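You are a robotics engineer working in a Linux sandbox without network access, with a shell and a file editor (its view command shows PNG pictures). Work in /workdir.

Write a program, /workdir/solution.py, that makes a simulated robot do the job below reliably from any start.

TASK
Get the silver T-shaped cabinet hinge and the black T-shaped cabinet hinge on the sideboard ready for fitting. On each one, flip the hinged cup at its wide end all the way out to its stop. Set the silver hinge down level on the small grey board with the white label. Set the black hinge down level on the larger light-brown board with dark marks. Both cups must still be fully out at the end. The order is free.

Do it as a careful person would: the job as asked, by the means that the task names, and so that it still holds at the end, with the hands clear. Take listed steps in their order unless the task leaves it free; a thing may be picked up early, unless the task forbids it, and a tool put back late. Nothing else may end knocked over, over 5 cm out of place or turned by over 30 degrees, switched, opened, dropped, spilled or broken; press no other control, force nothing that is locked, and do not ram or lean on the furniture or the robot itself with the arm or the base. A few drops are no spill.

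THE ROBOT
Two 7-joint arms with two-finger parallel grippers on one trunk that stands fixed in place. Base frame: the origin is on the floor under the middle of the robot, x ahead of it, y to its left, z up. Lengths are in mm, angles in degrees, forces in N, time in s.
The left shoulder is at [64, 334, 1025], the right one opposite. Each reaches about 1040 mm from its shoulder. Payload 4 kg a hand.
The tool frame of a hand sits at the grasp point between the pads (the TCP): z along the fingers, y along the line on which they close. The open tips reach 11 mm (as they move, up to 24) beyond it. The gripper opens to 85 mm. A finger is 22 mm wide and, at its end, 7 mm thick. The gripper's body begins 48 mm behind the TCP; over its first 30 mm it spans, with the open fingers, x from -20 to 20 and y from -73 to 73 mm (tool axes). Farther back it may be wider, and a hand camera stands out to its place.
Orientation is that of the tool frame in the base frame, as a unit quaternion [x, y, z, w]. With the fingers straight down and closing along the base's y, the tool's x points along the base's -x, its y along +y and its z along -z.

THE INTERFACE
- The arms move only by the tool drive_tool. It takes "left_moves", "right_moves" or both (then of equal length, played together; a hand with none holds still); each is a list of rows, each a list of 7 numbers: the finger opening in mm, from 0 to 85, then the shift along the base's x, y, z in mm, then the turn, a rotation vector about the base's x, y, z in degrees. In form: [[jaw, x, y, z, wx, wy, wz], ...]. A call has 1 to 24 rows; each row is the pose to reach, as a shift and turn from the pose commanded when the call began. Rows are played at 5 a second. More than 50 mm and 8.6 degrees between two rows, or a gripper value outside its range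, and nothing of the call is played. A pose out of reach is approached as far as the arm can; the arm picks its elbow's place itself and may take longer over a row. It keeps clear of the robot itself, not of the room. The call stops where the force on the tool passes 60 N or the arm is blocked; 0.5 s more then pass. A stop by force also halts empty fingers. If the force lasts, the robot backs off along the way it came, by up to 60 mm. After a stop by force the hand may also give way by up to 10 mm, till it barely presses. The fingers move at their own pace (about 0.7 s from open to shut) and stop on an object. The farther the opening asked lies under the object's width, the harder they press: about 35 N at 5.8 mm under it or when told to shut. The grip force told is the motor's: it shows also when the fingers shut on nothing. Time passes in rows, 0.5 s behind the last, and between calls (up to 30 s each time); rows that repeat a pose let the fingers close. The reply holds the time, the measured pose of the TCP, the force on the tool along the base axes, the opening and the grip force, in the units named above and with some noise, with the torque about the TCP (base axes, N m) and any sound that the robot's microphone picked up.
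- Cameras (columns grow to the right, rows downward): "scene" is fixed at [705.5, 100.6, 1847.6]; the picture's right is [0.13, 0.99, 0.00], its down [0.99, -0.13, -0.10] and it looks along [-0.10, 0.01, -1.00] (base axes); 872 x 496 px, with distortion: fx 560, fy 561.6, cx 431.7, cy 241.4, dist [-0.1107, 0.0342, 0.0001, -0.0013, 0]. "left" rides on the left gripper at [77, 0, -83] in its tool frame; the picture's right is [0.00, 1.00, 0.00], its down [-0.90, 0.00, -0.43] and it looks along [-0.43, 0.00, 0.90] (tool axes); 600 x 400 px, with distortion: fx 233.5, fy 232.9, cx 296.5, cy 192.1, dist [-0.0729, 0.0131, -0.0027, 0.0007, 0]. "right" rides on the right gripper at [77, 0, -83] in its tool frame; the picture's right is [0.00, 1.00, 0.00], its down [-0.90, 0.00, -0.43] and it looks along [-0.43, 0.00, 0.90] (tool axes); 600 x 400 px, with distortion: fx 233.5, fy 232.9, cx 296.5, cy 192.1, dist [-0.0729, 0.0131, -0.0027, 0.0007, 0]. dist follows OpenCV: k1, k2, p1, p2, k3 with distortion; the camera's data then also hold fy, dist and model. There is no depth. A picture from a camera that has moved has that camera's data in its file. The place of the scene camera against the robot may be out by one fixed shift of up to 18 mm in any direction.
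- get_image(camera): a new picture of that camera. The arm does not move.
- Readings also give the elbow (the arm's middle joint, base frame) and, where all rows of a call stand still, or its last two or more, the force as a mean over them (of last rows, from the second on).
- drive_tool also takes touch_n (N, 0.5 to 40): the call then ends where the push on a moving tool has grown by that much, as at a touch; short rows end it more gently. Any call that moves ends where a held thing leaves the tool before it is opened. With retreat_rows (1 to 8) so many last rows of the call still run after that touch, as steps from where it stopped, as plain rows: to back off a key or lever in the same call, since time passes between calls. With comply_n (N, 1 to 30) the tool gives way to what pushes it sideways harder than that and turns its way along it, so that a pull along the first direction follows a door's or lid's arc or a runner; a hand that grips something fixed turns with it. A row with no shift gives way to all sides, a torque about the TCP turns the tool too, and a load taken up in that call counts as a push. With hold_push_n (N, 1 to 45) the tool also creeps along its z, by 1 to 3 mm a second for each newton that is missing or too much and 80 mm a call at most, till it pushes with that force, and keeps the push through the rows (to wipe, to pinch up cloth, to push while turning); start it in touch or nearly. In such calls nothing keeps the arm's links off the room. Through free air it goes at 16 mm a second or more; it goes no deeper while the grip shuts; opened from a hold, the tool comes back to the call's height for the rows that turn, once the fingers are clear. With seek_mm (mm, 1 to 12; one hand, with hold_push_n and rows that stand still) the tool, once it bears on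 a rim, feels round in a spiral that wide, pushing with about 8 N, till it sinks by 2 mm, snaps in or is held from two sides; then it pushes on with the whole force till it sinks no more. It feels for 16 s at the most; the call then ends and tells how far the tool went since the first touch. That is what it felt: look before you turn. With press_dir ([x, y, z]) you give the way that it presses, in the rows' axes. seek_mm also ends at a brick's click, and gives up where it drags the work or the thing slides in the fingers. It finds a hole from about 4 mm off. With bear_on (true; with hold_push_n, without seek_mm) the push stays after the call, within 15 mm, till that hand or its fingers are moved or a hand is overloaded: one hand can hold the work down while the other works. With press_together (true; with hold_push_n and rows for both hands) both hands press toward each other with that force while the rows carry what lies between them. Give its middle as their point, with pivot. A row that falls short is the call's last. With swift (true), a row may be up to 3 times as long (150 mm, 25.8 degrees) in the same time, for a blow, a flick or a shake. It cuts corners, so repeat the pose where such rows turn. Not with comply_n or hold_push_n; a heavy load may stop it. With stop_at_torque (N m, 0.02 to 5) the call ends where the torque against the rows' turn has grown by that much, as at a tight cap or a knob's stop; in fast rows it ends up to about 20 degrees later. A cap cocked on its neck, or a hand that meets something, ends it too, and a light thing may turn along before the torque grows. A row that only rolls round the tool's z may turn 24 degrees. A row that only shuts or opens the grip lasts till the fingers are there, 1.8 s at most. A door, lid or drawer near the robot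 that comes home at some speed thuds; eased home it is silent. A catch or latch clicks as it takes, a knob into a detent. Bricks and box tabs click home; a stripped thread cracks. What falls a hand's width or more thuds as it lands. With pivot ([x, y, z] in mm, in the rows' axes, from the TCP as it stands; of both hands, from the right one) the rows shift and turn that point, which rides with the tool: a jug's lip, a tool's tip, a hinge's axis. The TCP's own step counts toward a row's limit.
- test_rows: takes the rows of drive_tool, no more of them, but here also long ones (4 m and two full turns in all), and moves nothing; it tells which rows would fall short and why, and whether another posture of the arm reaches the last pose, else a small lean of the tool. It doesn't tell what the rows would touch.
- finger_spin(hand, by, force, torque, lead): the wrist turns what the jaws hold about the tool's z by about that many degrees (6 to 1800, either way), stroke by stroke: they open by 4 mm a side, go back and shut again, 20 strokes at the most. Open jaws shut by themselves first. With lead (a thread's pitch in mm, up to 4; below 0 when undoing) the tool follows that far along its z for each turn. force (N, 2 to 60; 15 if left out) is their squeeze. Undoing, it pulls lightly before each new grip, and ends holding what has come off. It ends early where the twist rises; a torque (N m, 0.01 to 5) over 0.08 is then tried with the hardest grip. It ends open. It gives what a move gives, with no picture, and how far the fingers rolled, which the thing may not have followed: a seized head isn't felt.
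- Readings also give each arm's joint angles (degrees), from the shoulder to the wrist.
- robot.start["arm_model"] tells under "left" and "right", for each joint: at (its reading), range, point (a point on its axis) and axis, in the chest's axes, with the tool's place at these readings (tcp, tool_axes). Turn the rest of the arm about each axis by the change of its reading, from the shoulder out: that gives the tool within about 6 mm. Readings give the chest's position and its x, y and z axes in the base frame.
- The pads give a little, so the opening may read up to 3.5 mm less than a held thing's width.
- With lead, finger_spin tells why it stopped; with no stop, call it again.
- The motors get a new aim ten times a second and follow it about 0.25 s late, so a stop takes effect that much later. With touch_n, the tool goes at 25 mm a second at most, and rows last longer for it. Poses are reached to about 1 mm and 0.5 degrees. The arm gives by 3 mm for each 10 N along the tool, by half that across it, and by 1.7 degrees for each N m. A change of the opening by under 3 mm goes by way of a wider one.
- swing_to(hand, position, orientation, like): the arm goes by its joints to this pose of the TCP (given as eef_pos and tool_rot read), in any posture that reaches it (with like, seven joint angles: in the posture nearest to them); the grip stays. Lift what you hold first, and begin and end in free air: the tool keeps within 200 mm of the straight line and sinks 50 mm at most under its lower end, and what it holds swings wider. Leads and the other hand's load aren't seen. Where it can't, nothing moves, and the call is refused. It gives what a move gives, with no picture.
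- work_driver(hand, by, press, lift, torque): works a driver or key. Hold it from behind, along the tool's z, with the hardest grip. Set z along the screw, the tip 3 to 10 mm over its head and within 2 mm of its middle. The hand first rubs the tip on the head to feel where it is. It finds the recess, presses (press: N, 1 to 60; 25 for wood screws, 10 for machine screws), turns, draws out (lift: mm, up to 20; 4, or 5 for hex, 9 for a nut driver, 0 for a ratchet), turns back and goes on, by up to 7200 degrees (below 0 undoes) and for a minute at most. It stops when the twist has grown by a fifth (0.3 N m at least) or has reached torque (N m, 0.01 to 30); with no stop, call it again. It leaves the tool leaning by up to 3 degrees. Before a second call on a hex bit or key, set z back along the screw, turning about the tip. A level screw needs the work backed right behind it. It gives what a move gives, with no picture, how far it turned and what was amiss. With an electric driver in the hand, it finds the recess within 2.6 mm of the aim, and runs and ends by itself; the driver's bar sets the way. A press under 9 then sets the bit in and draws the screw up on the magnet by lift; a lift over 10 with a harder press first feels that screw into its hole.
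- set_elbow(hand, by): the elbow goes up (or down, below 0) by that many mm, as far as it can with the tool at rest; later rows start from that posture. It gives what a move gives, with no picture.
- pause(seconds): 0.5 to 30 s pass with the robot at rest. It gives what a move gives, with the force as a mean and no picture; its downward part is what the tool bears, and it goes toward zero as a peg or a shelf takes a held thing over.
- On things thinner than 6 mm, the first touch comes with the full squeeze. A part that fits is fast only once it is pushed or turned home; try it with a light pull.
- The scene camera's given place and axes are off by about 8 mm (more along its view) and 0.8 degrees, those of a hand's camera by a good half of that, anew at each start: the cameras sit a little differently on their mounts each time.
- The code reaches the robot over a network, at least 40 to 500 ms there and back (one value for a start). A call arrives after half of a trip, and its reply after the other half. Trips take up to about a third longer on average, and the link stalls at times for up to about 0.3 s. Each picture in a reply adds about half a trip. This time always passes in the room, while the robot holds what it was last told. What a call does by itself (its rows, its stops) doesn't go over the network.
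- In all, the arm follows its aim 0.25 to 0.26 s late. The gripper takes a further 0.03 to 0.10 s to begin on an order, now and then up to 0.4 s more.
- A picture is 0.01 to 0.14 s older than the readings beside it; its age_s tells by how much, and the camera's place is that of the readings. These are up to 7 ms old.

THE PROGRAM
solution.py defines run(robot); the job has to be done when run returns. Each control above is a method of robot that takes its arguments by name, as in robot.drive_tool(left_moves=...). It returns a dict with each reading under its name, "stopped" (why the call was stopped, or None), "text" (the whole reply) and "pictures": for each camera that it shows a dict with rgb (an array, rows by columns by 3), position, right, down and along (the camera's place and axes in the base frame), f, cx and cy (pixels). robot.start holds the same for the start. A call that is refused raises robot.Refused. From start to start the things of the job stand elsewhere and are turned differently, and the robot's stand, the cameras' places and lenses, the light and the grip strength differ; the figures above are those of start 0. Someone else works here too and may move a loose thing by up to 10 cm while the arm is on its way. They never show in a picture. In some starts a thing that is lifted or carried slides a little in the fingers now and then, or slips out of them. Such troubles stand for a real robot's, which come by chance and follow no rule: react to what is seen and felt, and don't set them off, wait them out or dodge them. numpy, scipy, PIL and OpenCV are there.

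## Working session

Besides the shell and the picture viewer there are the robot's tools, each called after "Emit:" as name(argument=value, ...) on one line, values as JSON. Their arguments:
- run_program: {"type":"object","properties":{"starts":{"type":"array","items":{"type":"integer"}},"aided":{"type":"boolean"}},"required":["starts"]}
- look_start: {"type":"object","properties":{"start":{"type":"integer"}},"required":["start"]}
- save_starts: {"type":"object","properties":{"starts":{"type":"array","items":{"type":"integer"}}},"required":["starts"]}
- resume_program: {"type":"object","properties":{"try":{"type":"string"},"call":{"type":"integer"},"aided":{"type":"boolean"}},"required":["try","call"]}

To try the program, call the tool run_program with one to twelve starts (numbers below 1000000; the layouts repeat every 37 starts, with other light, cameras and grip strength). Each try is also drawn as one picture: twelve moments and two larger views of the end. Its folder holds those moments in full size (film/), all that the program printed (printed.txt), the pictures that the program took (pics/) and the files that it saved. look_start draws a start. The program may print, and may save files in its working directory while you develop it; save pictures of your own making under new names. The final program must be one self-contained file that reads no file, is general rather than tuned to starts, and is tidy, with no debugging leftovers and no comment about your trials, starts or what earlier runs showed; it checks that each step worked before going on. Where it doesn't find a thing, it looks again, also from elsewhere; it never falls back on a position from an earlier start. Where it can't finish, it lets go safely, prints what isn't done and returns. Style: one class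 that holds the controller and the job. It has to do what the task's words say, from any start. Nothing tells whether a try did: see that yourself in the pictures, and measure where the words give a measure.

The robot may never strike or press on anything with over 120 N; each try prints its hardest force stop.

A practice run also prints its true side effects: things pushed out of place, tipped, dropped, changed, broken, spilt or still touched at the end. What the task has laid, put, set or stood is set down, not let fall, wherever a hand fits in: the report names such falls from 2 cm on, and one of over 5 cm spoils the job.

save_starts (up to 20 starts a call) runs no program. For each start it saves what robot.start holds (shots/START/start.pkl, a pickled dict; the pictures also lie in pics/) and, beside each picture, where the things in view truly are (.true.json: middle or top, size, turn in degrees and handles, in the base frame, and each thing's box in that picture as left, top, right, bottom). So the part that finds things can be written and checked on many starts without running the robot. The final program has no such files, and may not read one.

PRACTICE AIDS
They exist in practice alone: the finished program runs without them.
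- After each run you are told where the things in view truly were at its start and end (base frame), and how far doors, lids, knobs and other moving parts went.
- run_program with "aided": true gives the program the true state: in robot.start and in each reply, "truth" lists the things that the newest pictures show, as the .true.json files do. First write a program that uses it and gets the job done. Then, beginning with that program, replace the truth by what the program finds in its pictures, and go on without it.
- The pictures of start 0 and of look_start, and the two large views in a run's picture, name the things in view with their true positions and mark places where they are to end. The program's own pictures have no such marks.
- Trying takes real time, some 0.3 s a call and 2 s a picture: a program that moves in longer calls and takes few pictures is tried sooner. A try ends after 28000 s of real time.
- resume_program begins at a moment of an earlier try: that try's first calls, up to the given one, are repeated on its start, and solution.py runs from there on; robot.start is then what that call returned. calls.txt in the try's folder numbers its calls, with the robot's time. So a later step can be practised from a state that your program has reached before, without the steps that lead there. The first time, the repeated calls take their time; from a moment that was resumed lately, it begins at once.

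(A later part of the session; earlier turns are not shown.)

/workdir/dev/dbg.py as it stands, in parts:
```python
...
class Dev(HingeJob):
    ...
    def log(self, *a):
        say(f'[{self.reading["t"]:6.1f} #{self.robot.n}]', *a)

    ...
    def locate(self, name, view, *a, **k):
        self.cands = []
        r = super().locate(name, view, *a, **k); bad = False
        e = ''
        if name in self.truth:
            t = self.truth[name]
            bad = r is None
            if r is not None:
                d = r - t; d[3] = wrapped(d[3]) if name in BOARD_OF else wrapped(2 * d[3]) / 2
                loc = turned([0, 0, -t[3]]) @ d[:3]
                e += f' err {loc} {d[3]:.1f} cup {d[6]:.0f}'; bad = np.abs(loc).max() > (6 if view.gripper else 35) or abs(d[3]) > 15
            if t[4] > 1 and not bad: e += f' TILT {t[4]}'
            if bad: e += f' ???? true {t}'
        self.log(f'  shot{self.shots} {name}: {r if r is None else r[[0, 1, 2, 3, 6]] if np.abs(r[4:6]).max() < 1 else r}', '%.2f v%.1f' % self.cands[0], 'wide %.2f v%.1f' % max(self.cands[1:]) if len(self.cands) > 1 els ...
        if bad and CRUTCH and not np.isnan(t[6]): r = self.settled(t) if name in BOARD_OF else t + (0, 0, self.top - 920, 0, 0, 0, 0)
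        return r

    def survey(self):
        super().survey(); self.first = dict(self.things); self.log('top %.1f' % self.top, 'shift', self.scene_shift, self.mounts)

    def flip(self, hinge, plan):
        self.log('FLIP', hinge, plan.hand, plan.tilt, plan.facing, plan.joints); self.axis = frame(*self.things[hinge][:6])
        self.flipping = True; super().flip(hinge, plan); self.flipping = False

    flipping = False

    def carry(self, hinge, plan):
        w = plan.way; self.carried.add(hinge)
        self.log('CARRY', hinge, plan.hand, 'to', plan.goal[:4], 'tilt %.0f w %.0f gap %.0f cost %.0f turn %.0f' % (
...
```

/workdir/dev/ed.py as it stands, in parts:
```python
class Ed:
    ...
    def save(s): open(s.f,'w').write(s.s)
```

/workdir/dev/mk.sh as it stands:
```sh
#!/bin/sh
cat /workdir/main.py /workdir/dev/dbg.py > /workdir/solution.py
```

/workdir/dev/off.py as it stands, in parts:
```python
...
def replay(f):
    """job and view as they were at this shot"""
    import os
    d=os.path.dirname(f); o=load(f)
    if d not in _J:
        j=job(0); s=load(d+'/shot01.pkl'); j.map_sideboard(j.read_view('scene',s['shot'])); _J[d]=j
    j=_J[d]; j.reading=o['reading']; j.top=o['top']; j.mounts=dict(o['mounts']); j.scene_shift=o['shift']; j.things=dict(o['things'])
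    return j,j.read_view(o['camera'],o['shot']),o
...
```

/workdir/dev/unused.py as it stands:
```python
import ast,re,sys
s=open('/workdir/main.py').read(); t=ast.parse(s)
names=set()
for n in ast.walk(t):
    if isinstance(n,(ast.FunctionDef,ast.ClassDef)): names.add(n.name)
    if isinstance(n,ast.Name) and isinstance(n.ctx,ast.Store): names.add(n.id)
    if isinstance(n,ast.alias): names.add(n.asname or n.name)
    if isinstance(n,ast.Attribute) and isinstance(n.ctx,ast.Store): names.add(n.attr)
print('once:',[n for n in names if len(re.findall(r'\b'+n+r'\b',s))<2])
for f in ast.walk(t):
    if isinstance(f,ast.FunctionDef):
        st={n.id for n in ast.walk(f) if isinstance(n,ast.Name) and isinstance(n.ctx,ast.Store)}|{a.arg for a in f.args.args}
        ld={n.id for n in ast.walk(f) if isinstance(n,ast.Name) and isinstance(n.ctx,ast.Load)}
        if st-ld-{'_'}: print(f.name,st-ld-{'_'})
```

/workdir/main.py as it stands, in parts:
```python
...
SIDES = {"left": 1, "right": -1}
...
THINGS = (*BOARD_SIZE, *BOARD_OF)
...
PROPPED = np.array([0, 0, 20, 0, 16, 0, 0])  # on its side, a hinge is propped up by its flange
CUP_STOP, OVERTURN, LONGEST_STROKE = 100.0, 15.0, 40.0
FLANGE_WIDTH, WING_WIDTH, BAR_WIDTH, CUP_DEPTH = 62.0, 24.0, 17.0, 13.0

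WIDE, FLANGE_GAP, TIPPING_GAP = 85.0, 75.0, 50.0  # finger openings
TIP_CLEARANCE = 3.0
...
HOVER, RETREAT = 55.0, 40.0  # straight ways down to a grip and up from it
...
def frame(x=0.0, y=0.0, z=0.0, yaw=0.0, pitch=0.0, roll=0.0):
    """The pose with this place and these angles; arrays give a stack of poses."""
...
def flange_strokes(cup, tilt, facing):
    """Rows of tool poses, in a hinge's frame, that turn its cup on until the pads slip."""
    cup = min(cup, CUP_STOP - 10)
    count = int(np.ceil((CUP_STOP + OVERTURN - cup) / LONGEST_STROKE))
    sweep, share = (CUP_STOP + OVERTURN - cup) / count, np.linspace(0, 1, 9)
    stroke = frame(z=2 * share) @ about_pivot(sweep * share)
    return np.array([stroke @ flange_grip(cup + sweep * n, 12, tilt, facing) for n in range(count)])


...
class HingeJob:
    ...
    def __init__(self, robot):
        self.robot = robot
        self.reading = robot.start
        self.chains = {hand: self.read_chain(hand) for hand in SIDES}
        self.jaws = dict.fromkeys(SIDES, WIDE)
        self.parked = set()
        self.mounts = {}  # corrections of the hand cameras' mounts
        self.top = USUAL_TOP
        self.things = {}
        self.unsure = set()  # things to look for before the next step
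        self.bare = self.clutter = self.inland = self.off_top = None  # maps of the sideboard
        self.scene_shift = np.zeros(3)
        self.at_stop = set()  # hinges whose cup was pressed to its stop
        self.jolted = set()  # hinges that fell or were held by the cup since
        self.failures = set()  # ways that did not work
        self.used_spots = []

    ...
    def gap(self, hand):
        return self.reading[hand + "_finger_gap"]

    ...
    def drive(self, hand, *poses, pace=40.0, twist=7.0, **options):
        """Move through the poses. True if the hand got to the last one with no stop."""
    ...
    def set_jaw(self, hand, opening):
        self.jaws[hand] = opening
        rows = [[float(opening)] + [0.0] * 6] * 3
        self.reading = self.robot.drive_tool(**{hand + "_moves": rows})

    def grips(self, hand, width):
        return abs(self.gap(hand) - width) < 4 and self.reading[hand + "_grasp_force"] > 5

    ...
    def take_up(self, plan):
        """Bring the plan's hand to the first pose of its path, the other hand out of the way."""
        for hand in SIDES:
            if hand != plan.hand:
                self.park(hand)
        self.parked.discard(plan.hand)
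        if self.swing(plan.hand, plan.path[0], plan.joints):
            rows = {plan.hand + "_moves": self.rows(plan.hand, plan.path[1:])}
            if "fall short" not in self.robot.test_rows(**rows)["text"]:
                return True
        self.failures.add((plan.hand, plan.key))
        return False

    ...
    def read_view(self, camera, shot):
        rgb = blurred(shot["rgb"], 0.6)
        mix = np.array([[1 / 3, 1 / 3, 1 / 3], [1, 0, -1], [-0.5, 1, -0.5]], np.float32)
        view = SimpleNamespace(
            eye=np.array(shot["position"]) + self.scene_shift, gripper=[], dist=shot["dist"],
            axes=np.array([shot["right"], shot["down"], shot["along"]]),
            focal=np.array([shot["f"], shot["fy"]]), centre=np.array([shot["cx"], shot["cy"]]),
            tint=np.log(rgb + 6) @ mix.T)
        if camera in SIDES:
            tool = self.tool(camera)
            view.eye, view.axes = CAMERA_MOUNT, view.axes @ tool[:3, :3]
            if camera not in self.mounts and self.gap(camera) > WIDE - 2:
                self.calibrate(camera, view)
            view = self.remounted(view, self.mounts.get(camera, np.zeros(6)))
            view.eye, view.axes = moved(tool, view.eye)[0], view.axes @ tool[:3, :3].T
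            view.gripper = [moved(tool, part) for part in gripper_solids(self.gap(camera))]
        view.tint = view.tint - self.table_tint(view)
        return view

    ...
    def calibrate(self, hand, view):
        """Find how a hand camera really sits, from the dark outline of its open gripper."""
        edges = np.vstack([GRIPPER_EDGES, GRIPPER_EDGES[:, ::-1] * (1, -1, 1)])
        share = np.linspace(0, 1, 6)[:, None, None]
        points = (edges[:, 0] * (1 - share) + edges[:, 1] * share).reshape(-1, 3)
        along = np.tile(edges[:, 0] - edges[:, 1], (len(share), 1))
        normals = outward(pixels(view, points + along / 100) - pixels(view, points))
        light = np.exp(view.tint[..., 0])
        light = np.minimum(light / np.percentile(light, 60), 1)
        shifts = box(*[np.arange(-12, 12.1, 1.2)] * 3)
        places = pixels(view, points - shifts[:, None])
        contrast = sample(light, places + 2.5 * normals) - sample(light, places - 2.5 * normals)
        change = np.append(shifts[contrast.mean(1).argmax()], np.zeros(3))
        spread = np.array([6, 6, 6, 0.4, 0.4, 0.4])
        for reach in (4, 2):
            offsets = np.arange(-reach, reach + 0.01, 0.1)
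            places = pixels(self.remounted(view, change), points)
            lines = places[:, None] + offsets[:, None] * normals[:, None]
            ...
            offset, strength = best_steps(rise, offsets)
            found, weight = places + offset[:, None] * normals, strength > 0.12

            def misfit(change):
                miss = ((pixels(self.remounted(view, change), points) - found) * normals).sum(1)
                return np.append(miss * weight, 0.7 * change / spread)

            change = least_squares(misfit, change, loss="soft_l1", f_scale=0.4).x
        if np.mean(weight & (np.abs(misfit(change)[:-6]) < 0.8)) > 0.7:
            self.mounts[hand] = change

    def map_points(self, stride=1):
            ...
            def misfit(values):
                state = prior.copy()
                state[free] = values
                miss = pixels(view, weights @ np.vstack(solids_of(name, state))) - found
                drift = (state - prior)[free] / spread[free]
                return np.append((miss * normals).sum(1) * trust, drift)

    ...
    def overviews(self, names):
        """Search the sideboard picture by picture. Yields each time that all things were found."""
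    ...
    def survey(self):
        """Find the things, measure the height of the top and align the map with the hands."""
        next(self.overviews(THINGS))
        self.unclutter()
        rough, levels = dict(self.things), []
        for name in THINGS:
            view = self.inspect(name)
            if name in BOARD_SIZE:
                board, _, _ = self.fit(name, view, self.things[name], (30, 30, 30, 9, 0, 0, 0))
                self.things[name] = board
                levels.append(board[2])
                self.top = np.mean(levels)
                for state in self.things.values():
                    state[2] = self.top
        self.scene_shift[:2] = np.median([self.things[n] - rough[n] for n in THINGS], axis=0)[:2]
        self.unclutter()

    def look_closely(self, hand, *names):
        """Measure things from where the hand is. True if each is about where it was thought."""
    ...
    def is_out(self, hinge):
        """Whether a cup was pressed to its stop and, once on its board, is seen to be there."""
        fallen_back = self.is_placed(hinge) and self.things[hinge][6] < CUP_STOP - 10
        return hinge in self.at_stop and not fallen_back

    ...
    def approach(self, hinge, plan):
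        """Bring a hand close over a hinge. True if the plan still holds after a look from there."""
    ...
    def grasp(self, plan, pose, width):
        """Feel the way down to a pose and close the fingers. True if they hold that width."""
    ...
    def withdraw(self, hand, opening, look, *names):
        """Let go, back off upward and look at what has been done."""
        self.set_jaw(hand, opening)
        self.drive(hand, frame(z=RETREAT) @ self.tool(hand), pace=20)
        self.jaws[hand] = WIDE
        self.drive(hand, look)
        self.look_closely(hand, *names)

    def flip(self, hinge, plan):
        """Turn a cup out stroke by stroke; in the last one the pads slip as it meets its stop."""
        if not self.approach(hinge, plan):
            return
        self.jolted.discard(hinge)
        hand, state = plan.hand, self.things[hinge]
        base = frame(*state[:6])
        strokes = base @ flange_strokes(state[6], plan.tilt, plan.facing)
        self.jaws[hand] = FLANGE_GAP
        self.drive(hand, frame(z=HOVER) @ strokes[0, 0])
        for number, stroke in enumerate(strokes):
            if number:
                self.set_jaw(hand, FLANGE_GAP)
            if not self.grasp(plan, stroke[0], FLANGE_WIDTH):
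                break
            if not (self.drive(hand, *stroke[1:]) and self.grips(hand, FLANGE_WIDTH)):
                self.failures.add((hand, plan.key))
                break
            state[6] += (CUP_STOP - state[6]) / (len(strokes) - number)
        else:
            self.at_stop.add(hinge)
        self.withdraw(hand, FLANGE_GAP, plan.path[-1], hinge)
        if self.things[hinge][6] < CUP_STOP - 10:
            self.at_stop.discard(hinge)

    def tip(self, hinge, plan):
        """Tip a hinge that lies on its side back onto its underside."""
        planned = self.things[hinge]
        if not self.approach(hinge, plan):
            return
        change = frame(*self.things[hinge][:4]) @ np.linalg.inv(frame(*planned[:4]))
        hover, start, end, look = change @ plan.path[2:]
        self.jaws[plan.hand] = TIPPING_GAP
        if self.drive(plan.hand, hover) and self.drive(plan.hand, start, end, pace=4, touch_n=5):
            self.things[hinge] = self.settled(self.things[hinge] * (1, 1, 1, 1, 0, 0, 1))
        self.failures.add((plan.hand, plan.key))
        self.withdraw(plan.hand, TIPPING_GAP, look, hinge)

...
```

```bash
cd /workdir; cat > /tmp/e3.py <<'E'
import sys; sys.path.insert(0,'/workdir')
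from dev.ed import Ed
e=Ed()
e.rep('''        self.mounts = {}  # corrections of the hand cameras' mounts
''','''        self.mounts = {}  # corrections of the hand cameras' mounts
        self.mount_fits = dict.fromkeys(SIDES, 0.6)  # the fit that a new correction has to beat
        self.backdrops = dict.fromkeys(SIDES, 0.0)  # the lightest that each pixel has been
''')
e.rep('''            if camera not in self.mounts and self.gap(camera) > WIDE - 2:''','''            if self.mount_fits[camera] < 0.9 and self.gap(camera) > WIDE - 2:''')
e.rep('''        light = np.minimum(light / np.percentile(light, 60), 1)
''','''        light = np.clip(light / np.percentile(light, 60), self.backdrops[hand], 1)
        self.backdrops[hand] = light
''')
e.rep('''        if np.mean(weight & (np.abs(misfit(change)[:-6]) < 0.8)) > 0.7:
            self.mounts[hand] = change
''','''        on_edge = weight & (np.abs(misfit(change)[:-6]) < 0.8)
        worse_half = on_edge.reshape(len(share), 2, -1).mean((0, 2)).min()
        if worse_half > self.mount_fits[hand]:
            self.mounts[hand], self.mount_fits[hand] = change, worse_half
''')
e.rep('''        next(self.overviews(THINGS))
''','''        for hand in SIDES:
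            self.read_view(hand, self.robot.start["pictures"][hand])  # begins the calibration
        next(self.overviews(THINGS))
''')
e.rep('''CUP_STOP, OVERTURN, LONGEST_STROKE = 100.0, 15.0, 40.0
''','''CUP_STOP, OVERTURN, LONGEST_STROKE = 100.0, 15.0, 40.0
NEARLY_OUT = 90.0  # a picture cannot tell a cup beyond this from one at its stop
STOP_TWIST = 0.11  # N m, more than a cup takes to turn
''')
e.rep("cup = min(cup, CUP_STOP - 10)","cup = min(cup, NEARLY_OUT)")
e.rep("self.things[hinge][6] < CUP_STOP - 10\n        return","self.things[hinge][6] < NEARLY_OUT\n        return")
e.rep('''        """Let go, back off upward and look at what has been done."""''','''        """Let go, back off upward and look. True if the things are about where they should be."""''')
e.rep('''        self.drive(hand, look)
        self.look_closely(hand, *names)
''','''        self.drive(hand, look)
        return self.look_closely(hand, *names)
''')
e.cut("    def flip(","    def tip(",'''    def turn_cup(self, hinge, plan):
        """Turn a cup in strokes till the pads slip. Gives the last twist, or None if one fails."""
        hand, state = plan.hand, self.things[hinge]
        base = frame(*state[:6])
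        strokes = base @ flange_strokes(state[6], plan.tilt, plan.facing)
        self.jaws[hand] = FLANGE_GAP
        self.drive(hand, frame(z=HOVER) @ strokes[0, 0])
        for number, stroke in enumerate(strokes):
            if number:
                self.set_jaw(hand, FLANGE_GAP)
            if not (self.grasp(plan, stroke[0], FLANGE_WIDTH) and self.drive(hand, *stroke[1:])
                    and self.grips(hand, FLANGE_WIDTH)):
                self.failures.add((hand, plan.key))
                return None
            state[6] += (CUP_STOP - state[6]) / (len(strokes) - number)
        return -base[:3, 1] @ self.reading[hand + "_moment"]

    def flip(self, hinge, plan):
        """Turn a cup out, then look anew and press it on until its stop is felt."""
        if not self.approach(hinge, plan):
            return
        self.jolted.discard(hinge)
        for _ in range(3):
            pressing = self.things[hinge][6] >= NEARLY_OUT
            twist = self.turn_cup(hinge, plan)
            unmoved = self.withdraw(plan.hand, FLANGE_GAP, plan.path[-1], hinge)
            if self.things[hinge][6] < NEARLY_OUT:
                self.at_stop.discard(hinge)
            elif pressing and twist is not None:
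                self.at_stop.add(hinge)
            if twist is None or not unmoved or pressing and twist > STOP_TWIST:
                return

''')
e.save()
d=Ed('/workdir/dev/dbg.py')
d.rep("    flipping = False\n\n","""    flipping = False

    def turn_cup(self, hinge, plan):
        c = self.things[hinge][6]; r = super().turn_cup(hinge, plan); self.log('    turned from %.0f twist' % c, r if r is None else round(r, 2)); return r

""")
d.rep("""            if t[4] > 1 and not bad""","""            if 60 < t[6] < 99.5: e += f' CUP {t[6]}'
            if t[4] > 1 and not bad""")
d.rep("self.scene_shift, self.mounts)","self.scene_shift, self.mounts, self.mount_fits)")
d.save()
o=Ed('/workdir/dev/off.py'); o.rep("j.mounts=dict(o['mounts']);","j.mounts=dict(o['mounts']); j.mount_fits=dict.fromkeys(SIDES,1);"); o.save()
E
python3 /tmp/e3.py; awk 'length>100' main.py; python3 dev/unused.py; grep -n "CUP_STOP - 10" main.py; cat dev/sum.sh; sh dev/mk.sh
```

```text
once: ['__init__']
#!/bin/sh
for d in $(ls -dv runs/$1_*); do echo "== $d $(grep -c FLIP $d/log.txt)F $(grep -c CARRY $d/log.txt)C $(ls $d/shot*.pkl | wc -l)shots $(grep -o 'top [0-9.]*' $d/log.txt) $(grep -o 'END.*' $d/log.txt)"; grep -e '????' -e 'grasp F' -e '!!' -e ': None' -e TILT -e DROP -e Trouble -e 'Not done' -e Error -e ' swing ' $d/log.txt | cut -c1-${2:-170}; done
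```

```bash
cd /workdir; sed -i "s/-e TILT -e DROP/-e TILT -e CUP -e DROP/" dev/sum.sh
```

```text
(no output)
```

Emit:
run_program(starts=[51,76,77,78,79,80,81,82], aided=true)

```text
start 51: the program ran to its end; ended at 304 s after 150 calls; force stops 0; side effects: none; picture: runs/019_start51/film.png
truly, at the start (base frame, mm): cup hinge cup middle [481.0, 123.0, 927.0], turned to -0.0 degrees (shut 0.0, open 100.0); cup hinge middle [529.0, 102.0, 927.0], turned -24.0 degrees; board coupon middle [528.0, -110.0, 929.0], turned 146.0 degrees; cup hinge cup middle [740.0, -181.0, 927.0], turned to -0.0 degrees (shut 0.0, open 100.0); cup hinge middle [699.0, -214.0, 927.0], turned -143.0 degrees; rough beech front middle [793.0, 145.0, 930.0], turned -74.0 degrees; left case latch middle [587.0, -497.0, 934.0], turned to 100.0 degrees (shut 0.0, open 100.0)
truly, at the end (base frame, mm): cup hinge cup middle [497.0, -90.0, 962.0], turned to 100.0 degrees (shut 0.0, open 100.0); cup hinge middle [538.0, -117.0, 945.0], turned -34.0 degrees; board coupon middle [528.0, -110.0, 929.0], turned 146.0 degrees; cup hinge cup middle [820.0, 171.0, 964.0], turned to 100.0 degrees (shut 0.0, open 100.0); cup hinge middle [786.0, 136.0, 947.0], turned -134.0 degrees; rough beech front middle [793.0, 145.0, 930.0], turned -74.0 degrees
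truly, parts that move: cup hinge cup turns from 0 (shut) to 100 (open) degrees: -0 at the start, -0 to -0 on the way, -0 at the end; cup hinge cup turns from 0 (shut) to 100 (open) degrees: -0 at the start, -0 to -0 on the way, -0 at the end; left case latch turns from 0 (shut) to 100 (open) degrees: 100 at the start, 100 to 100 on the way, 100 at the end; cup hinge cup turns from 0 (shut) to 100 (open) degrees: -0 at the start, -0 to -0 on the way, -0 at the end; cup hinge cup turns from 0 (shut) to 100 (open) degrees: 35.7 at the start, 35.7 to 35.7 on the way, 35.7 at the end; cup hinge cup turns from 0 (shut) to 100 (open) degrees: 35.7 at the start, 35.7 to 74.3 on the way, 74.3 at the end; cup hinge cup turns from 0 (shut) to 100 (open) degrees: 74.5 at the start, 74.5 to 74.5 on the way, 74.5 at the end; cup hinge cup turns from 0 (shut) to 100 (open) degrees: 74.5 at the start, 74.5 to 100 on the way, 100 at the end

start 76: the program ran to its end; ended at 273 s after 148 calls; force stops 0; side effects: none; picture: runs/019_start76/film.png
truly, at the start (base frame, mm): cup hinge cup middle [587.0, 340.0, 927.0], turned to -0.0 degrees (shut 0.0, open 100.0); cup hinge middle [633.0, 314.0, 927.0], turned -30.0 degrees; board coupon middle [580.0, -54.0, 929.0], turned 60.0 degrees; cup hinge cup middle [671.0, 74.0, 927.0], turned to -0.0 degrees (shut 0.0, open 100.0); cup hinge middle [625.0, 48.0, 927.0], turned -150.0 degrees; rough beech front middle [710.0, 192.0, 930.0], turned -3.0 degrees
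truly, at the end (base frame, mm): cup hinge cup middle [575.0, -18.0, 962.0], turned to 100.0 degrees (shut 0.0, open 100.0); cup hinge middle [583.0, -67.0, 945.0], turned -80.0 degrees; board coupon middle [580.0, -54.0, 929.0], turned 60.0 degrees; cup hinge cup middle [743.0, 179.0, 964.0], turned to 100.0 degrees (shut 0.0, open 100.0); cup hinge middle [698.0, 198.0, 947.0], turned 157.0 degrees; rough beech front middle [710.0, 192.0, 930.0], turned -3.0 degrees
truly, parts that move: cup hinge cup turns from 0 (shut) to 100 (open) degrees: -0 at the start, -0 to -0 on the way, 0 at the end; cup hinge cup turns from 0 (shut) to 100 (open) degrees: -0 at the start, -0 to -0 on the way, -0 at the end; left case latch turns from 0 (shut) to 100 (open) degrees: 100 at the start, 100 to 100 on the way, 100 at the end; cup hinge cup turns from 0 (shut) to 100 (open) degrees: 36.6 at the start, 36.6 to 36.6 on the way, 36.6 at the end; cup hinge cup turns from 0 (shut) to 100 (open) degrees: 36.8 at the start, 36.8 to 36.8 on the way, 36.8 at the end; cup hinge cup turns from 0 (shut) to 100 (open) degrees: 36.8 at the start, 36.8 to 36.8 on the way, 36.8 at the end; cup hinge cup turns from 0 (shut) to 100 (open) degrees: 72.7 at the start, 72.7 to 72.9 on the way, 72.9 at the end; cup hinge cup turns from 0 (shut) to 100 (open) degrees: 72.9 at the start, 72.9 to 100 on the way, 100 at the end

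start 77: the program ran to its end; ended at 303 s after 151 calls; force stops 0; side effects: none; picture: runs/019_start77/film.png
truly, at the start (base frame, mm): cup hinge cup middle [788.0, 263.0, 927.0], turned to -0.0 degrees (shut 0.0, open 100.0); cup hinge middle [820.0, 222.0, 927.0], turned -52.0 degrees; board coupon middle [678.0, -210.0, 929.0], turned 105.0 degrees; cup hinge cup middle [636.0, 79.0, 927.0], turned to -0.0 degrees (shut 0.0, open 100.0); cup hinge middle [640.0, 26.0, 927.0], turned -86.0 degrees; rough beech front middle [912.0, -155.0, 930.0], turned -22.0 degrees
truly, at the end (base frame, mm): cup hinge cup middle [694.0, -176.0, 962.0], turned to 100.0 degrees (shut 0.0, open 100.0); cup hinge middle [673.0, -221.0, 945.0], turned -115.0 degrees; board coupon middle [678.0, -210.0, 929.0], turned 105.0 degrees; cup hinge cup middle [946.0, -143.0, 964.0], turned to 100.0 degrees (shut 0.0, open 100.0); cup hinge middle [899.0, -158.0, 947.0], turned -162.0 degrees; rough beech front middle [912.0, -155.0, 930.0], turned -22.0 degrees
truly, parts that move: cup hinge cup turns from 0 (shut) to 100 (open) degrees: -0 at the start, -0 to -0 on the way, -0 at the end; cup hinge cup turns from 0 (shut) to 100 (open) degrees: -0 at the start, -0 to -0 on the way, -0 at the end; left case latch turns from 0 (shut) to 100 (open) degrees: 100 at the start, 100 to 100 on the way, 100 at the end; cup hinge cup turns from 0 (shut) to 100 (open) degrees: -0 at the start, -0 to -0 on the way, -0 at the end; cup hinge cup turns from 0 (shut) to 100 (open) degrees: -0 at the start, -0 to -0 on the way, -0 at the end; cup hinge cup turns from 0 (shut) to 100 (open) degrees: -0 at the start, -0 to -0 on the way, -0 at the end; cup hinge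 cup turns from 0 (shut) to 100 (open) degrees: 0 at the start, 0 to 0 on the way, 0 at the end; cup hinge cup turns from 0 (shut) to 100 (open) degrees: 0 at the start, 0 to 0 on the way, 0 at the end

start 78: the program ran to its end; ended at 299 s after 166 calls; force stops 0; side effects: none; picture: runs/019_start78/film.png
truly, at the start (base frame, mm): cup hinge cup middle [450.0, 506.0, 927.0], turned to -0.0 degrees (shut 0.0, open 100.0); cup hinge middle [491.0, 473.0, 927.0], turned -38.0 degrees; board coupon middle [517.0, 372.0, 929.0], turned -165.0 degrees; cup hinge cup middle [506.0, 198.0, 927.0], turned to -0.0 degrees (shut 0.0, open 100.0); cup hinge middle [492.0, 147.0, 927.0], turned -105.0 degrees; rough beech front middle [750.0, 228.0, 930.0], turned 101.0 degrees; left case latch middle [587.0, -297.0, 934.0], turned to 100.0 degrees (shut 0.0, open 100.0)
truly, at the end (base frame, mm): cup hinge cup middle [482.0, 364.0, 962.0], turned to 100.0 degrees (shut 0.0, open 100.0); cup hinge middle [530.0, 377.0, 945.0], turned 15.0 degrees; board coupon middle [517.0, 372.0, 929.0], turned -165.0 degrees; cup hinge cup middle [780.0, 250.0, 964.0], turned to 100.0 degrees (shut 0.0, open 100.0); cup hinge middle [743.0, 218.0, 947.0], turned -139.0 degrees; rough beech front middle [750.0, 228.0, 930.0], turned 101.0 degrees
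truly, parts that move: cup hinge cup turns from 0 (shut) to 100 (open) degrees: -0 at the start, -0 to -0 on the way, -0 at the end; cup hinge cup turns from 0 (shut) to 100 (open) degrees: -0 at the start, -0 to 71.7 on the way, 71.7 at the end; left case latch turns from 0 (shut) to 100 (open) degrees: 100 at the start, 100 to 100 on the way, 100 at the end; cup hinge cup turns from 0 (shut) to 100 (open) degrees: 0 at the start, 0 to 0 on the way, 0 at the end; cup hinge cup turns from 0 (shut) to 100 (open) degrees: -0 at the start, -0 to 67.4 on the way, 67.4 at the end; cup hinge cup turns from 0 (shut) to 100 (open) degrees: 30.3 at the start, 30.3 to 30.3 on the way, 30.3 at the end; cup hinge cup turns from 0 (shut) to 100 (open) degrees: 67.3 at the start, 67.3 to 67.3 on the way, 67.3 at the end; cup hinge cup turns from 0 (shut) to 100 (open) degrees: 67.4 at the start, 67.4 to 100 on the way, 100 at the end

start 79: the program ran to its end; ended at 485 s after 209 calls; force stops 0; side effects: none; picture: runs/019_start79/film.png
truly, at the start (base frame, mm): cup hinge cup middle [511.0, 157.0, 927.0], turned to -0.0 degrees (shut 0.0, open 100.0); cup hinge middle [486.0, 110.0, 927.0], turned -118.0 degrees; board coupon middle [601.0, 103.0, 929.0], turned -156.0 degrees; cup hinge cup middle [464.0, -132.0, 927.0], turned to -0.0 degrees (shut 0.0, open 100.0); cup hinge middle [493.0, -177.0, 927.0], turned -58.0 degrees; rough beech front middle [928.0, -223.0, 930.0], turned 160.0 degrees
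truly, at the end (base frame, mm): cup hinge cup middle [641.0, 122.0, 962.0], turned to 100.0 degrees (shut 0.0, open 100.0); cup hinge middle [595.0, 103.0, 945.0], turned -157.0 degrees; board coupon middle [601.0, 103.0, 929.0], turned -156.0 degrees; cup hinge cup middle [963.0, -224.0, 964.0], turned to 100.0 degrees (shut 0.0, open 100.0); cup hinge middle [913.0, -224.0, 947.0], turned -180.0 degrees; rough beech front middle [928.0, -223.0, 930.0], turned 160.0 degrees
truly, parts that move: cup hinge cup turns from 0 (shut) to 100 (open) degrees: -0 at the start, -0 to -0 on the way, -0 at the end; cup hinge cup turns from 0 (shut) to 100 (open) degrees: -0 at the start, -0 to 100 on the way, 100 at the end; left case latch turns from 0 (shut) to 100 (open) degrees: 100 at the start, 100 to 100 on the way, 100 at the end; tool case lid turns from 180 (shut) to 0 (open) degrees: -0 at the start, -0 to -0 on the way, -0 at the end; cup hinge cup turns from 0 (shut) to 100 (open) degrees: -0 at the start, -0 to -0 on the way, -0 at the end; cup hinge cup turns from 0 (shut) to 100 (open) degrees: -0 at the start, -0 to -0 on the way, -0 at the end; cup hinge cup turns from 0 (shut) to 100 (open) degrees: -0 at the start, -0 to -0 on the way, -0 at the end; cup hinge cup turns from 0 (shut) to 100 (open) degrees: 0 at the start, 0 to 0 on the way, 0 at the end

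start 80: the program ran to its end; ended at 308 s after 147 calls; force stops 0; side effects: none; picture: runs/019_start80/film.png
truly, at the start (base frame, mm): cup hinge cup middle [660.0, -64.0, 927.0], turned to -0.0 degrees (shut 0.0, open 100.0); cup hinge middle [612.0, -88.0, 927.0], turned -154.0 degrees; board coupon middle [558.0, -263.0, 929.0], turned -7.0 degrees; cup hinge cup middle [838.0, -332.0, 927.0], turned to -0.0 degrees (shut 0.0, open 100.0); cup hinge middle [797.0, -365.0, 927.0], turned -142.0 degrees; rough beech front middle [836.0, -123.0, 930.0], turned 98.0 degrees; left case latch middle [587.0, -497.0, 934.0], turned to 100.0 degrees (shut 0.0, open 100.0)
truly, at the end (base frame, mm): cup hinge cup middle [595.0, -267.0, 962.0], turned to 100.0 degrees (shut 0.0, open 100.0); cup hinge middle [546.0, -261.0, 945.0], turned 173.0 degrees; board coupon middle [558.0, -263.0, 929.0], turned -7.0 degrees; cup hinge cup middle [870.0, -114.0, 964.0], turned to 100.0 degrees (shut 0.0, open 100.0); cup hinge middle [823.0, -129.0, 947.0], turned -162.0 degrees; rough beech front middle [836.0, -123.0, 930.0], turned 98.0 degrees
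truly, parts that move: cup hinge cup turns from 0 (shut) to 100 (open) degrees: -0 at the start, -0 to -0 on the way, -0 at the end; cup hinge cup turns from 0 (shut) to 100 (open) degrees: -0 at the start, -0 to -0 on the way, 0 at the end; left case latch turns from 0 (shut) to 100 (open) degrees: 100 at the start, 100 to 100 on the way, 100 at the end; right case latch turns from 0 (shut) to 100 (open) degrees: 100 at the start, 100 to 100 on the way, 100 at the end; tool case lid turns from 180 (shut) to 0 (open) degrees: -0 at the start, -0 to -0 on the way, -0 at the end; cup hinge cup turns from 0 (shut) to 100 (open) degrees: -0 at the start, -0 to 73.5 on the way, 73.5 at the end; cup hinge cup turns from 0 (shut) to 100 (open) degrees: 37.1 at the start, 37.1 to 37.1 on the way, 37.1 at the end; cup hinge cup turns from 0 (shut) to 100 (open) degrees: 37.1 at the start, 37.1 to 37.1 on the way, 37.1 at the end

start 81: the program ran to its end; ended at 371 s after 153 calls; force stops 0; side effects: none; picture: runs/019_start81/film.png
truly, at the start (base frame, mm): cup hinge cup middle [615.0, 246.0, 927.0], turned to -0.0 degrees (shut 0.0, open 100.0); cup hinge middle [576.0, 210.0, 927.0], turned -138.0 degrees; board coupon middle [487.0, 186.0, 929.0], turned -85.0 degrees; cup hinge cup middle [755.0, 161.0, 927.0], turned to -0.0 degrees (shut 0.0, open 100.0); cup hinge middle [791.0, 122.0, 927.0], turned -47.0 degrees; rough beech front middle [789.0, -118.0, 930.0], turned -124.0 degrees
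truly, at the end (base frame, mm): cup hinge cup middle [485.0, 223.0, 962.0], turned to 100.0 degrees (shut 0.0, open 100.0); cup hinge middle [489.0, 174.0, 945.0], turned -86.0 degrees; board coupon middle [487.0, 186.0, 929.0], turned -85.0 degrees; cup hinge cup middle [817.0, -97.0, 964.0], turned to 100.0 degrees (shut 0.0, open 100.0); cup hinge middle [777.0, -126.0, 947.0], turned -144.0 degrees; rough beech front middle [789.0, -118.0, 930.0], turned -124.0 degrees
truly, parts that move: cup hinge cup turns from 0 (shut) to 100 (open) degrees: -0 at the start, -0 to 72 on the way, 72 at the end; cup hinge cup turns from 0 (shut) to 100 (open) degrees: -0 at the start, -0 to -0 on the way, 0 at the end; cup hinge cup turns from 0 (shut) to 100 (open) degrees: 36.3 at the start, 36.3 to 36.3 on the way, 36.3 at the end; cup hinge cup turns from 0 (shut) to 100 (open) degrees: 36.3 at the start, 36.3 to 36.3 on the way, 36.3 at the end; cup hinge cup turns from 0 (shut) to 100 (open) degrees: 72 at the start, 72 to 72 on the way, 72 at the end; cup hinge cup turns from 0 (shut) to 100 (open) degrees: 72 at the start, 72 to 100 on the way, 100 at the end; cup hinge cup turns from 0 (shut) to 100 (open) degrees: 100 at the start, 100 to 100 on the way, 100 at the end; cup hinge cup turns from 0 (shut) to 100 (open) degrees: 100 at the start, 100 to 100 on the way, 100 at the end

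start 82: the program ran to its end; ended at 372 s after 165 calls; force stops 0; side effects: none; picture: runs/019_start82/film.png
truly, at the start (base frame, mm): cup hinge cup middle [553.0, 191.0, 927.0], turned to -0.0 degrees (shut 0.0, open 100.0); cup hinge middle [601.0, 169.0, 927.0], turned -25.0 degrees; board coupon middle [794.0, -147.0, 929.0], turned 125.0 degrees; cup hinge cup middle [668.0, -60.0, 927.0], turned to -0.0 degrees (shut 0.0, open 100.0); cup hinge middle [643.0, -107.0, 927.0], turned -118.0 degrees; rough beech front middle [882.0, 42.0, 930.0], turned 87.0 degrees; left case latch middle [587.0, -497.0, 934.0], turned to 100.0 degrees (shut 0.0, open 100.0)
truly, at the end (base frame, mm): cup hinge cup middle [775.0, -121.0, 962.0], turned to 99.6 degrees (shut 0.0, open 100.0); cup hinge middle [804.0, -162.0, 945.0], turned -55.0 degrees; board coupon middle [796.0, -150.0, 929.0], turned 124.0 degrees; cup hinge cup middle [915.0, 59.0, 964.0], turned to 99.1 degrees (shut 0.0, open 100.0); cup hinge middle [870.0, 36.0, 947.0], turned -153.0 degrees; rough beech front middle [882.0, 42.0, 930.0], turned 87.0 degrees
truly, parts that move: cup hinge cup turns from 0 (shut) to 100 (open) degrees: -0 at the start, -0 to -0 on the way, 0 at the end; cup hinge cup turns from 0 (shut) to 100 (open) degrees: -0 at the start, -0 to -0 on the way, -0 at the end; left case latch turns from 0 (shut) to 100 (open) degrees: 100 at the start, 100 to 100 on the way, 100 at the end; cup hinge cup turns from 0 (shut) to 100 (open) degrees: 36.4 at the start, 36.4 to 36.4 on the way, 36.4 at the end; cup hinge cup turns from 0 (shut) to 100 (open) degrees: 36.5 at the start, 36.5 to 36.5 on the way, 36.5 at the end; cup hinge cup turns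 from 0 (shut) to 100 (open) degrees: 36.5 at the start, 36.5 to 36.5 on the way, 36.5 at the end; cup hinge cup turns from 0 (shut) to 100 (open) degrees: 74.5 at the start, 74.5 to 74.8 on the way, 74.8 at the end; cup hinge cup turns from 0 (shut) to 100 (open) degrees: 74.9 at the start, 74.9 to 74.9 on the way, 74.9 at the end
```

```bash
cd /workdir; sh dev/sum.sh 019 150; grep -h "turned from" runs/019*/log.txt | awk '{printf "%s:%s ", $(NF-2), $NF}'; echo; grep -v "shot[0-9]* \(grey\|brown\)" runs/019_start82/log.txt | tail -n +5 | cut -c1-150
```

```text
== runs/019_start51 2F 2C 21shots top 920.0 END real 463 cpu 65
== runs/019_start76 2F 3C 21shots top 920.9 END real 428 cpu 49
== runs/019_start77 2F 3C 21shots top 920.1 END real 449 cpu 56
== runs/019_start78 3F 3C 25shots top 920.5 END real 458 cpu 62
[  84.2 #26]     grasp False 42.0 0.1 off [ 1.4 -0.9  7.3] stopped in row 12
== runs/019_start79 4F 3C 28shots top 922.7 END real 743 cpu 155
[  48.4 #7]   shot2 grey board: [598.7 110.1 920.   24.    0. ] 1.00 v1.0   err [-0.8 -7.4  0. ] -0.0 cup 0 ???? true [ 601.  103.  920. -156.    0.  
[ 166.3 #60]   shot9 silver hinge: [564.7 253.7 922.7 171.5  79.1] 0.63 v1.0 wide 0.75 v1.0  err [-1.8  0.   2.7] 0.5 cup 5 CUP 74.0
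[ 195.8 #69]   shot10 silver hinge: [560.4 254.4 922.7 172.5  85.4] 0.76 v1.0 wide 0.80 v1.0  err [3.5 0.3 2.7] 0.5 cup -11 CUP 96.3
[ 270.0 #99]   shot14 silver hinge: [550.3 255.  922.7 173.6  73.5] 0.74 v1.0 wide 0.84 v1.0  err [ 9.7 -0.4  2.7] 0.6 cup -26 ???? true [559.9 253.4 
[ 309.2 #112]   shot16 silver hinge: [ 603.7  105.2  940.7 -157.2   77.6] 0.79 v1.0 wide 0.59 v1.0  err [ 7.4 -1.   2.7] -1.2 cup -22 ???? true [ 610.
== runs/019_start80 2F 3C 21shots top 920.2 END real 504 cpu 82
== runs/019_start81 2F 3C 22shots top 919.9 END real 513 cpu 60
== runs/019_start82 2F 4C 23shots top 919.9 END real 563 cpu 101
[  17.1 #3]   shot1 grey board: [ 821.  -177.   920.   124.8    0. ] 0.25 v1.0 wide 1.00 v1.0  err [-40.  -5.   0.] -0.2 cup 0 ???? true [ 794. -147. 
   !! #62 drive_tool t=170.1 stopped in row 20 (right hand): the held thing left the tool; the comm []
[ 176.7 #68]   shot10 silver hinge: [756.8 -54.6 919.9 -50.1 100. ] 0.37 v1.0 wide 0.78 v1.0  err [ 0.5 -0.4 -0.1] 0.9 cup 1 CUP 99.0
[ 209.9 #74]   shot11 silver hinge: [756.2 -54.6 919.9 -50.5 100. ] 0.86 v1.0   err [ 0.1 -0.9 -0.1] 0.5 cup 1 CUP 99.0
   !! #130 drive_tool t=306.7 stopped in row 15 (right hand): the held thing left the tool; the comm []
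[ 313.4 #136]   shot18 black hinge: [ 737.3   15.3  919.9 -132.7   99.9] 0.00 v1.0 wide 0.95 v1.0  err [-0.9 -0.3 -0.1] 0.3 cup 1 CUP 99.1
[ 326.4 #142]   shot19 black hinge: [ 737.    15.1  919.9 -132.6  100. ] 0.93 v1.0   err [-0.5 -0.3 -0.1] 0.4 cup 1 CUP 99.1
[ 349.9 #155]   shot21 black hinge: [ 881.9   41.7  939.9 -153.3  100. ] 0.90 v1.0   err [-0.2  0.3 -0.1] -0.3 cup 1 CUP 99.1
[ 365.6 #164]   shot23 black hinge: [ 881.4   42.1  939.9 -152.7  100. ] 0.96 v1.0   err [ 0.1 -0.3 -0.1] 0.3 cup 1 CUP 99.1
0:0.12 100:0.1 100:0.1 0:0.11 100:0.07 100:0.1 0:0.29 100:0.27 0:0.24 100:0.31 0:0.27 100:0.35 0:0.32 100:0.34 0:0.14 100:0.18 0:0.11 99:0.13 100:0.16 0:-0.06 79:0.02 85:0.16 100:0.14 100:0.06 100:0.07 100:0.05 0:0.17 100:0.14 0:0.22 100:0.17 0:0.25 99:0.16 0:0.2 100:0.16 0:0.05 100:0.24 0:0.18 100:0.31 0:0.2 100:0.24 
[  79.1 #20]   shot5 black hinge: [ 648.8  -96.2  919.9 -118.1    0. ] 0.99 v1.0   err [ 0.7  0.1 -0.1] -0.1 cup 0
[  79.1 #20] top 919.9 shift [-26.4  24.9   0. ] {'left': array([ 4.4, -1.1, -7.7,  0. ,  0.4,  0.1]), 'right': array([-0.2,  6.2,  1.3, -0.1,  0.1,  
[  79.1 #20] FLIP silver hinge left -30 1 [17.1 17.9 -0.5 77.7 -1.2 74.5  7.7]
[  84.5 #25]   shot6 silver hinge: [589.6 174.  919.9 -25.    0. ] 0.97 v1.0   err [ 0.5 -0.3 -0.1] -0.0 cup 0
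[ 108.0 #37]     turned from 0 twist 0.18
[ 113.2 #42]   shot7 silver hinge: [592.7 172.9 919.9 -24.7 100. ] 0.93 v1.0   err [ 0.7 -0.1 -0.1] -0.7 cup 0
[ 122.4 #46]     turned from 100 twist 0.31
[ 127.3 #51]   shot8 silver hinge: [595.9 172.5 919.9 -26.3 100. ] 0.95 v1.0   err [-0.2 -0.4 -0.1] -0.3 cup 0
[ 127.3 #51] CARRY silver hinge right to [ 793.5 -146.8  937.9  -54.8] tilt 43 w 13 gap 42 cost 56 turn -29 [ 12.1  36.4 -43.5  72.4   3.1  41.3  17.1
[ 144.6 #58]   shot9 silver hinge: [595.7 172.5 919.9 -26.1 100. ] 0.75 v1.0 wide 0.78 v1.0  err [-0.5 -0.5 -0.1] -0.1 cup 0
[ 165.0 #61]     grasp True 13.1 39.5 off [-0.9  0.  -0.7] None
   !! #62 drive_tool t=170.1 stopped in row 20 (right hand): the held thing left the tool; the comm []
[ 176.7 #68]   shot10 silver hinge: [756.8 -54.6 919.9 -50.1 100. ] 0.37 v1.0 wide 0.78 v1.0  err [ 0.5 -0.4 -0.1] 0.9 cup 1 CUP 99.0
[ 176.7 #68] CARRY silver hinge right to [ 793.5 -146.8  937.9  -54.8] tilt 43 w 13 gap 42 cost 56 turn -5 [-10.6  36.3 -43.2  72.4   3.6  41.   16.1]
[ 209.9 #74]   shot11 silver hinge: [756.2 -54.6 919.9 -50.5 100. ] 0.86 v1.0   err [ 0.1 -0.9 -0.1] 0.5 cup 1 CUP 99.0
[ 218.1 #77]     grasp True 13.3 39.7 off [0.4 0.8 1.3] None
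[ 229.2 #83]     set down: off [0.2 0.1 1.3] [0.5, 0.2, 0.2] 13.3 stopped in row 13
[ 234.9 #88]   shot13 silver hinge: [ 798.2 -149.4  937.9  -52.7  100. ] 0.90 v1.0   err [-0.7  2.4 -0.1] 2.3 cup 0
[ 234.9 #88] FLIP black hinge right 10 -1 [-15.4  28.2 -45.2  77.4   1.   57.9  39.6]
[ 241.4 #94]   shot14 black hinge: [ 648.2  -96.4  919.9 -117.5    0. ] 0.93 v1.0   err [ 1.1 -0.4 -0.1] 0.5 cup 0
[ 265.9 #106]     turned from 0 twist 0.2
[ 271.9 #111]   shot15 black hinge: [ 648.9  -93.8  919.9 -119.1  100. ] 0.94 v1.0   err [ 0.4 -0.3 -0.1] -0.1 cup 0
[ 281.3 #115]     turned from 100 twist 0.24
[ 286.7 #120]   shot16 black hinge: [ 648.7  -94.8  919.9 -118.7  100. ] 0.95 v1.0   err [ 0.4 -0.5 -0.1] 0.3 cup 0
[ 286.7 #120] CARRY black hinge right to [ 881.2   41.2  939.9 -153.2] tilt 52 w 17 gap 42 cost 13 turn -35 [-13.3  20.1 -21.8  98.3 -53.8  43.5  90.4
[ 296.3 #126]   shot17 black hinge: [ 649.2  -94.7  919.9 -119.3  100. ] 0.92 v1.0   err [ 0.1 -0.  -0.1] -0.3 cup 0
[ 302.8 #129]     grasp True 17.4 40.1 off [-1.1 -1.   0.6] None
   !! #130 drive_tool t=306.7 stopped in row 15 (right hand): the held thing left the tool; the comm []
[ 313.4 #136]   shot18 black hinge: [ 737.3   15.3  919.9 -132.7   99.9] 0.00 v1.0 wide 0.95 v1.0  err [-0.9 -0.3 -0.1] 0.3 cup 1 CUP 99.1
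[ 313.4 #136] CARRY black hinge right to [ 881.2   41.2  939.9 -153.2] tilt 52 w 17 gap 42 cost 13 turn -21 [  6.9  28.7 -20.6  84.8 -29.4  22.7  49.1
[ 326.4 #142]   shot19 black hinge: [ 737.    15.1  919.9 -132.6  100. ] 0.93 v1.0   err [-0.5 -0.3 -0.1] 0.4 cup 1 CUP 99.1
[ 334.4 #145]     grasp True 17.2 39.5 off [ 1.1 -0.9  1.3] None
[ 343.7 #150]     set down: off [0.5 0.1 1.3] [0.6, 0.4, 1.0] 17.1 stopped in row 15
[ 349.9 #155]   shot21 black hinge: [ 881.9   41.7  939.9 -153.3  100. ] 0.90 v1.0   err [-0.2  0.3 -0.1] -0.3 cup 1 CUP 99.1
[ 355.7 #160]   shot22 silver hinge: [ 797.5 -149.3  937.9  -53.2  100. ] 0.83 v1.0 wide 0.87 v1.0  err [-1.1  2.  -0.1] 1.8 cup 0
[ 365.6 #164]   shot23 black hinge: [ 881.4   42.1  939.9 -152.7  100. ] 0.96 v1.0   err [ 0.1 -0.3 -0.1] 0.3 cup 1 CUP 99.1
[ 371.6 #165] END real 563 cpu 101
```

```bash
cd /workdir; sed -n 1,30p runs/019_start79/log.txt | cut -c1-200; OMP_NUM_THREADS=1 python3 -m dev.show /tmp/a.png 019_start79:2:g 019_start79:14:s
```

```text
[  17.3 #3]   shot1 grey board: [595.9 111.6 920.   24.    0. ] 0.00 v1.0 wide 1.00 v1.0  err [ 1.2 -9.9  0. ] -0.0 cup 0
[  17.3 #3]   shot1 brown board: [ 927.2 -213.3  920.   160.7    0. ] 0.04 v1.0 wide 1.00 v1.0  err [ 4.1 -8.9  0. ] 0.7 cup 0
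[  17.3 #3]   shot1 silver hinge: [ 485.6  129.9  920.3 -117.8    0. ] 0.00 v1.0 wide 0.99 v1.0  err [-4.4 -9.7  0.3] 0.2 cup 0
[  17.3 #3]   shot1 black hinge: [ 484.2 -160.2  920.   -56.6    0. ] 0.00 v1.0 wide 0.99 v1.0  err [-5.9  1.5  0. ] 1.4 cup 0
[  48.4 #7]   shot2 grey board: [598.7 110.1 920.   24.    0. ] 1.00 v1.0   err [-0.8 -7.4  0. ] -0.0 cup 0 ???? true [ 601.  103.  920. -156.    0.    0.    0.]
[  60.9 #12]   shot3 brown board: [ 931.7 -221.3  920.6  160.5    0. ] 1.00 v1.0   err [-2.9 -2.8  0.6] 0.5 cup 0
[  66.0 #16]   shot4 silver hinge: [ 493.6  125.2  922.7 -117.7    0. ] 0.47 v1.0 wide 1.00 v1.0  err [-4.  -0.5  2.7] 0.3 cup 0
[  75.9 #20]   shot5 black hinge: [ 488.7 -163.5  922.7  -57.7    0. ] 0.98 v1.0   err [-0.8  3.5  2.7] 0.3 cup 0
[  75.9 #20] top 922.7 shift [ 5.1 -6.3  0. ] {'left': array([-3.6,  0.9, -1.7, -0.2,  0.4,  0. ]), 'right': array([-4.9, -2.4,  9.7, -0.1,  0.8,  0.1])} {'left': np.float64(0.75), 'right': np.float64
[  75.9 #20] CARRY silver hinge left to [ 565.1  253.7  922.7 -189.2] tilt 0 w 17 gap 42 cost 0 turn -71 [ 28.5  15.6  -0.1  79.5   0.   84.9 -90.9]
[  93.1 #26]   shot6 silver hinge: [ 492.5  122.4  922.7 -117.7    0. ] 0.78 v1.0 wide 0.77 v1.0  err [-1.  -0.1  2.7] 0.3 cup 0
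[ 104.7 #29]     grasp True 17.1 25.2 off [-0.1  0.3  0.6] None
[ 113.7 #32]     set down: off [ 0.5 -0.1  0.8] [-0.4, 0.0, 0.5] 17.1 stopped in row 13
[ 118.9 #37]   shot7 silver hinge: [565.1 253.6 922.7 172.    0. ] 0.68 v1.0 wide 0.73 v1.0  err [-0.3  0.3  2.7] 1.0 cup 0
[ 118.9 #37] FLIP silver hinge left -10 -1 [ 9.7 11.8 -0.1 85.4  0.3 72.8 -1.9]
[ 138.2 #43]   shot8 silver hinge: [564.3 253.8 922.7 171.8   0. ] 0.87 v1.0   err [0.5 0.3 2.7] 0.8 cup 0
[ 160.4 #55]     turned from 0 twist -0.06
[ 166.3 #60]   shot9 silver hinge: [564.7 253.7 922.7 171.5  79.1] 0.63 v1.0 wide 0.75 v1.0  err [-1.8  0.   2.7] 0.5 cup 5 CUP 74.0
[ 190.8 #64]     turned from 79 twist 0.02
[ 195.8 #69]   shot10 silver hinge: [560.4 254.4 922.7 172.5  85.4] 0.76 v1.0 wide 0.80 v1.0  err [3.5 0.3 2.7] 0.5 cup -11 CUP 96.3
[ 220.1 #73]     turned from 85 twist 0.16
[ 224.8 #78]   shot11 silver hinge: [562.4 253.5 922.7 173.6  99.6] 0.74 v1.0 wide 0.87 v1.0  err [-0.5 -0.1  2.7] 0.6 cup -0
[ 224.8 #78] FLIP silver hinge left 0 -1 [10.8  4.8  0.2 96.4  1.7 58.9 -4.8]
[ 247.7 #84]   shot12 silver hinge: [561.5 254.1 922.7 173.2  99.7] 0.93 v1.0   err [ 0.5 -0.6  2.7] 0.2 cup -0
[ 256.6 #88]     turned from 100 twist 0.14
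[ 261.3 #93]   shot13 silver hinge: [559.2 254.3 922.7 173.3  97.9] 0.95 v1.0   err [ 0.8 -0.8  2.7] 0.3 cup -2
[ 261.3 #93] CARRY silver hinge left to [601.6 103.7 940.7 204. ] tilt 0 w 17 gap 42 cost 0 turn 31 [ 9.6 18.3 -0.  75.7 -0.  85.9 -2.9]
[ 270.0 #99]   shot14 silver hinge: [550.3 255.  922.7 173.6  73.5] 0.74 v1.0 wide 0.84 v1.0  err [ 9.7 -0.4  2.7] 0.6 cup -26 ???? true [559.9 253.4 920.  173.    0.    0.  100. ]
[ 293.6 #102]     grasp True 17.1 25.3 off [0.4 1.4 1. ] None
[ 298.6 #105]   shot15 grey board: [600.4 103.8 922.7  23.9   0. ] 0.77 v0.8 wide 0.77 v0.8  err [ 0.2 -0.9  2.7] -0.1 cup 0
```

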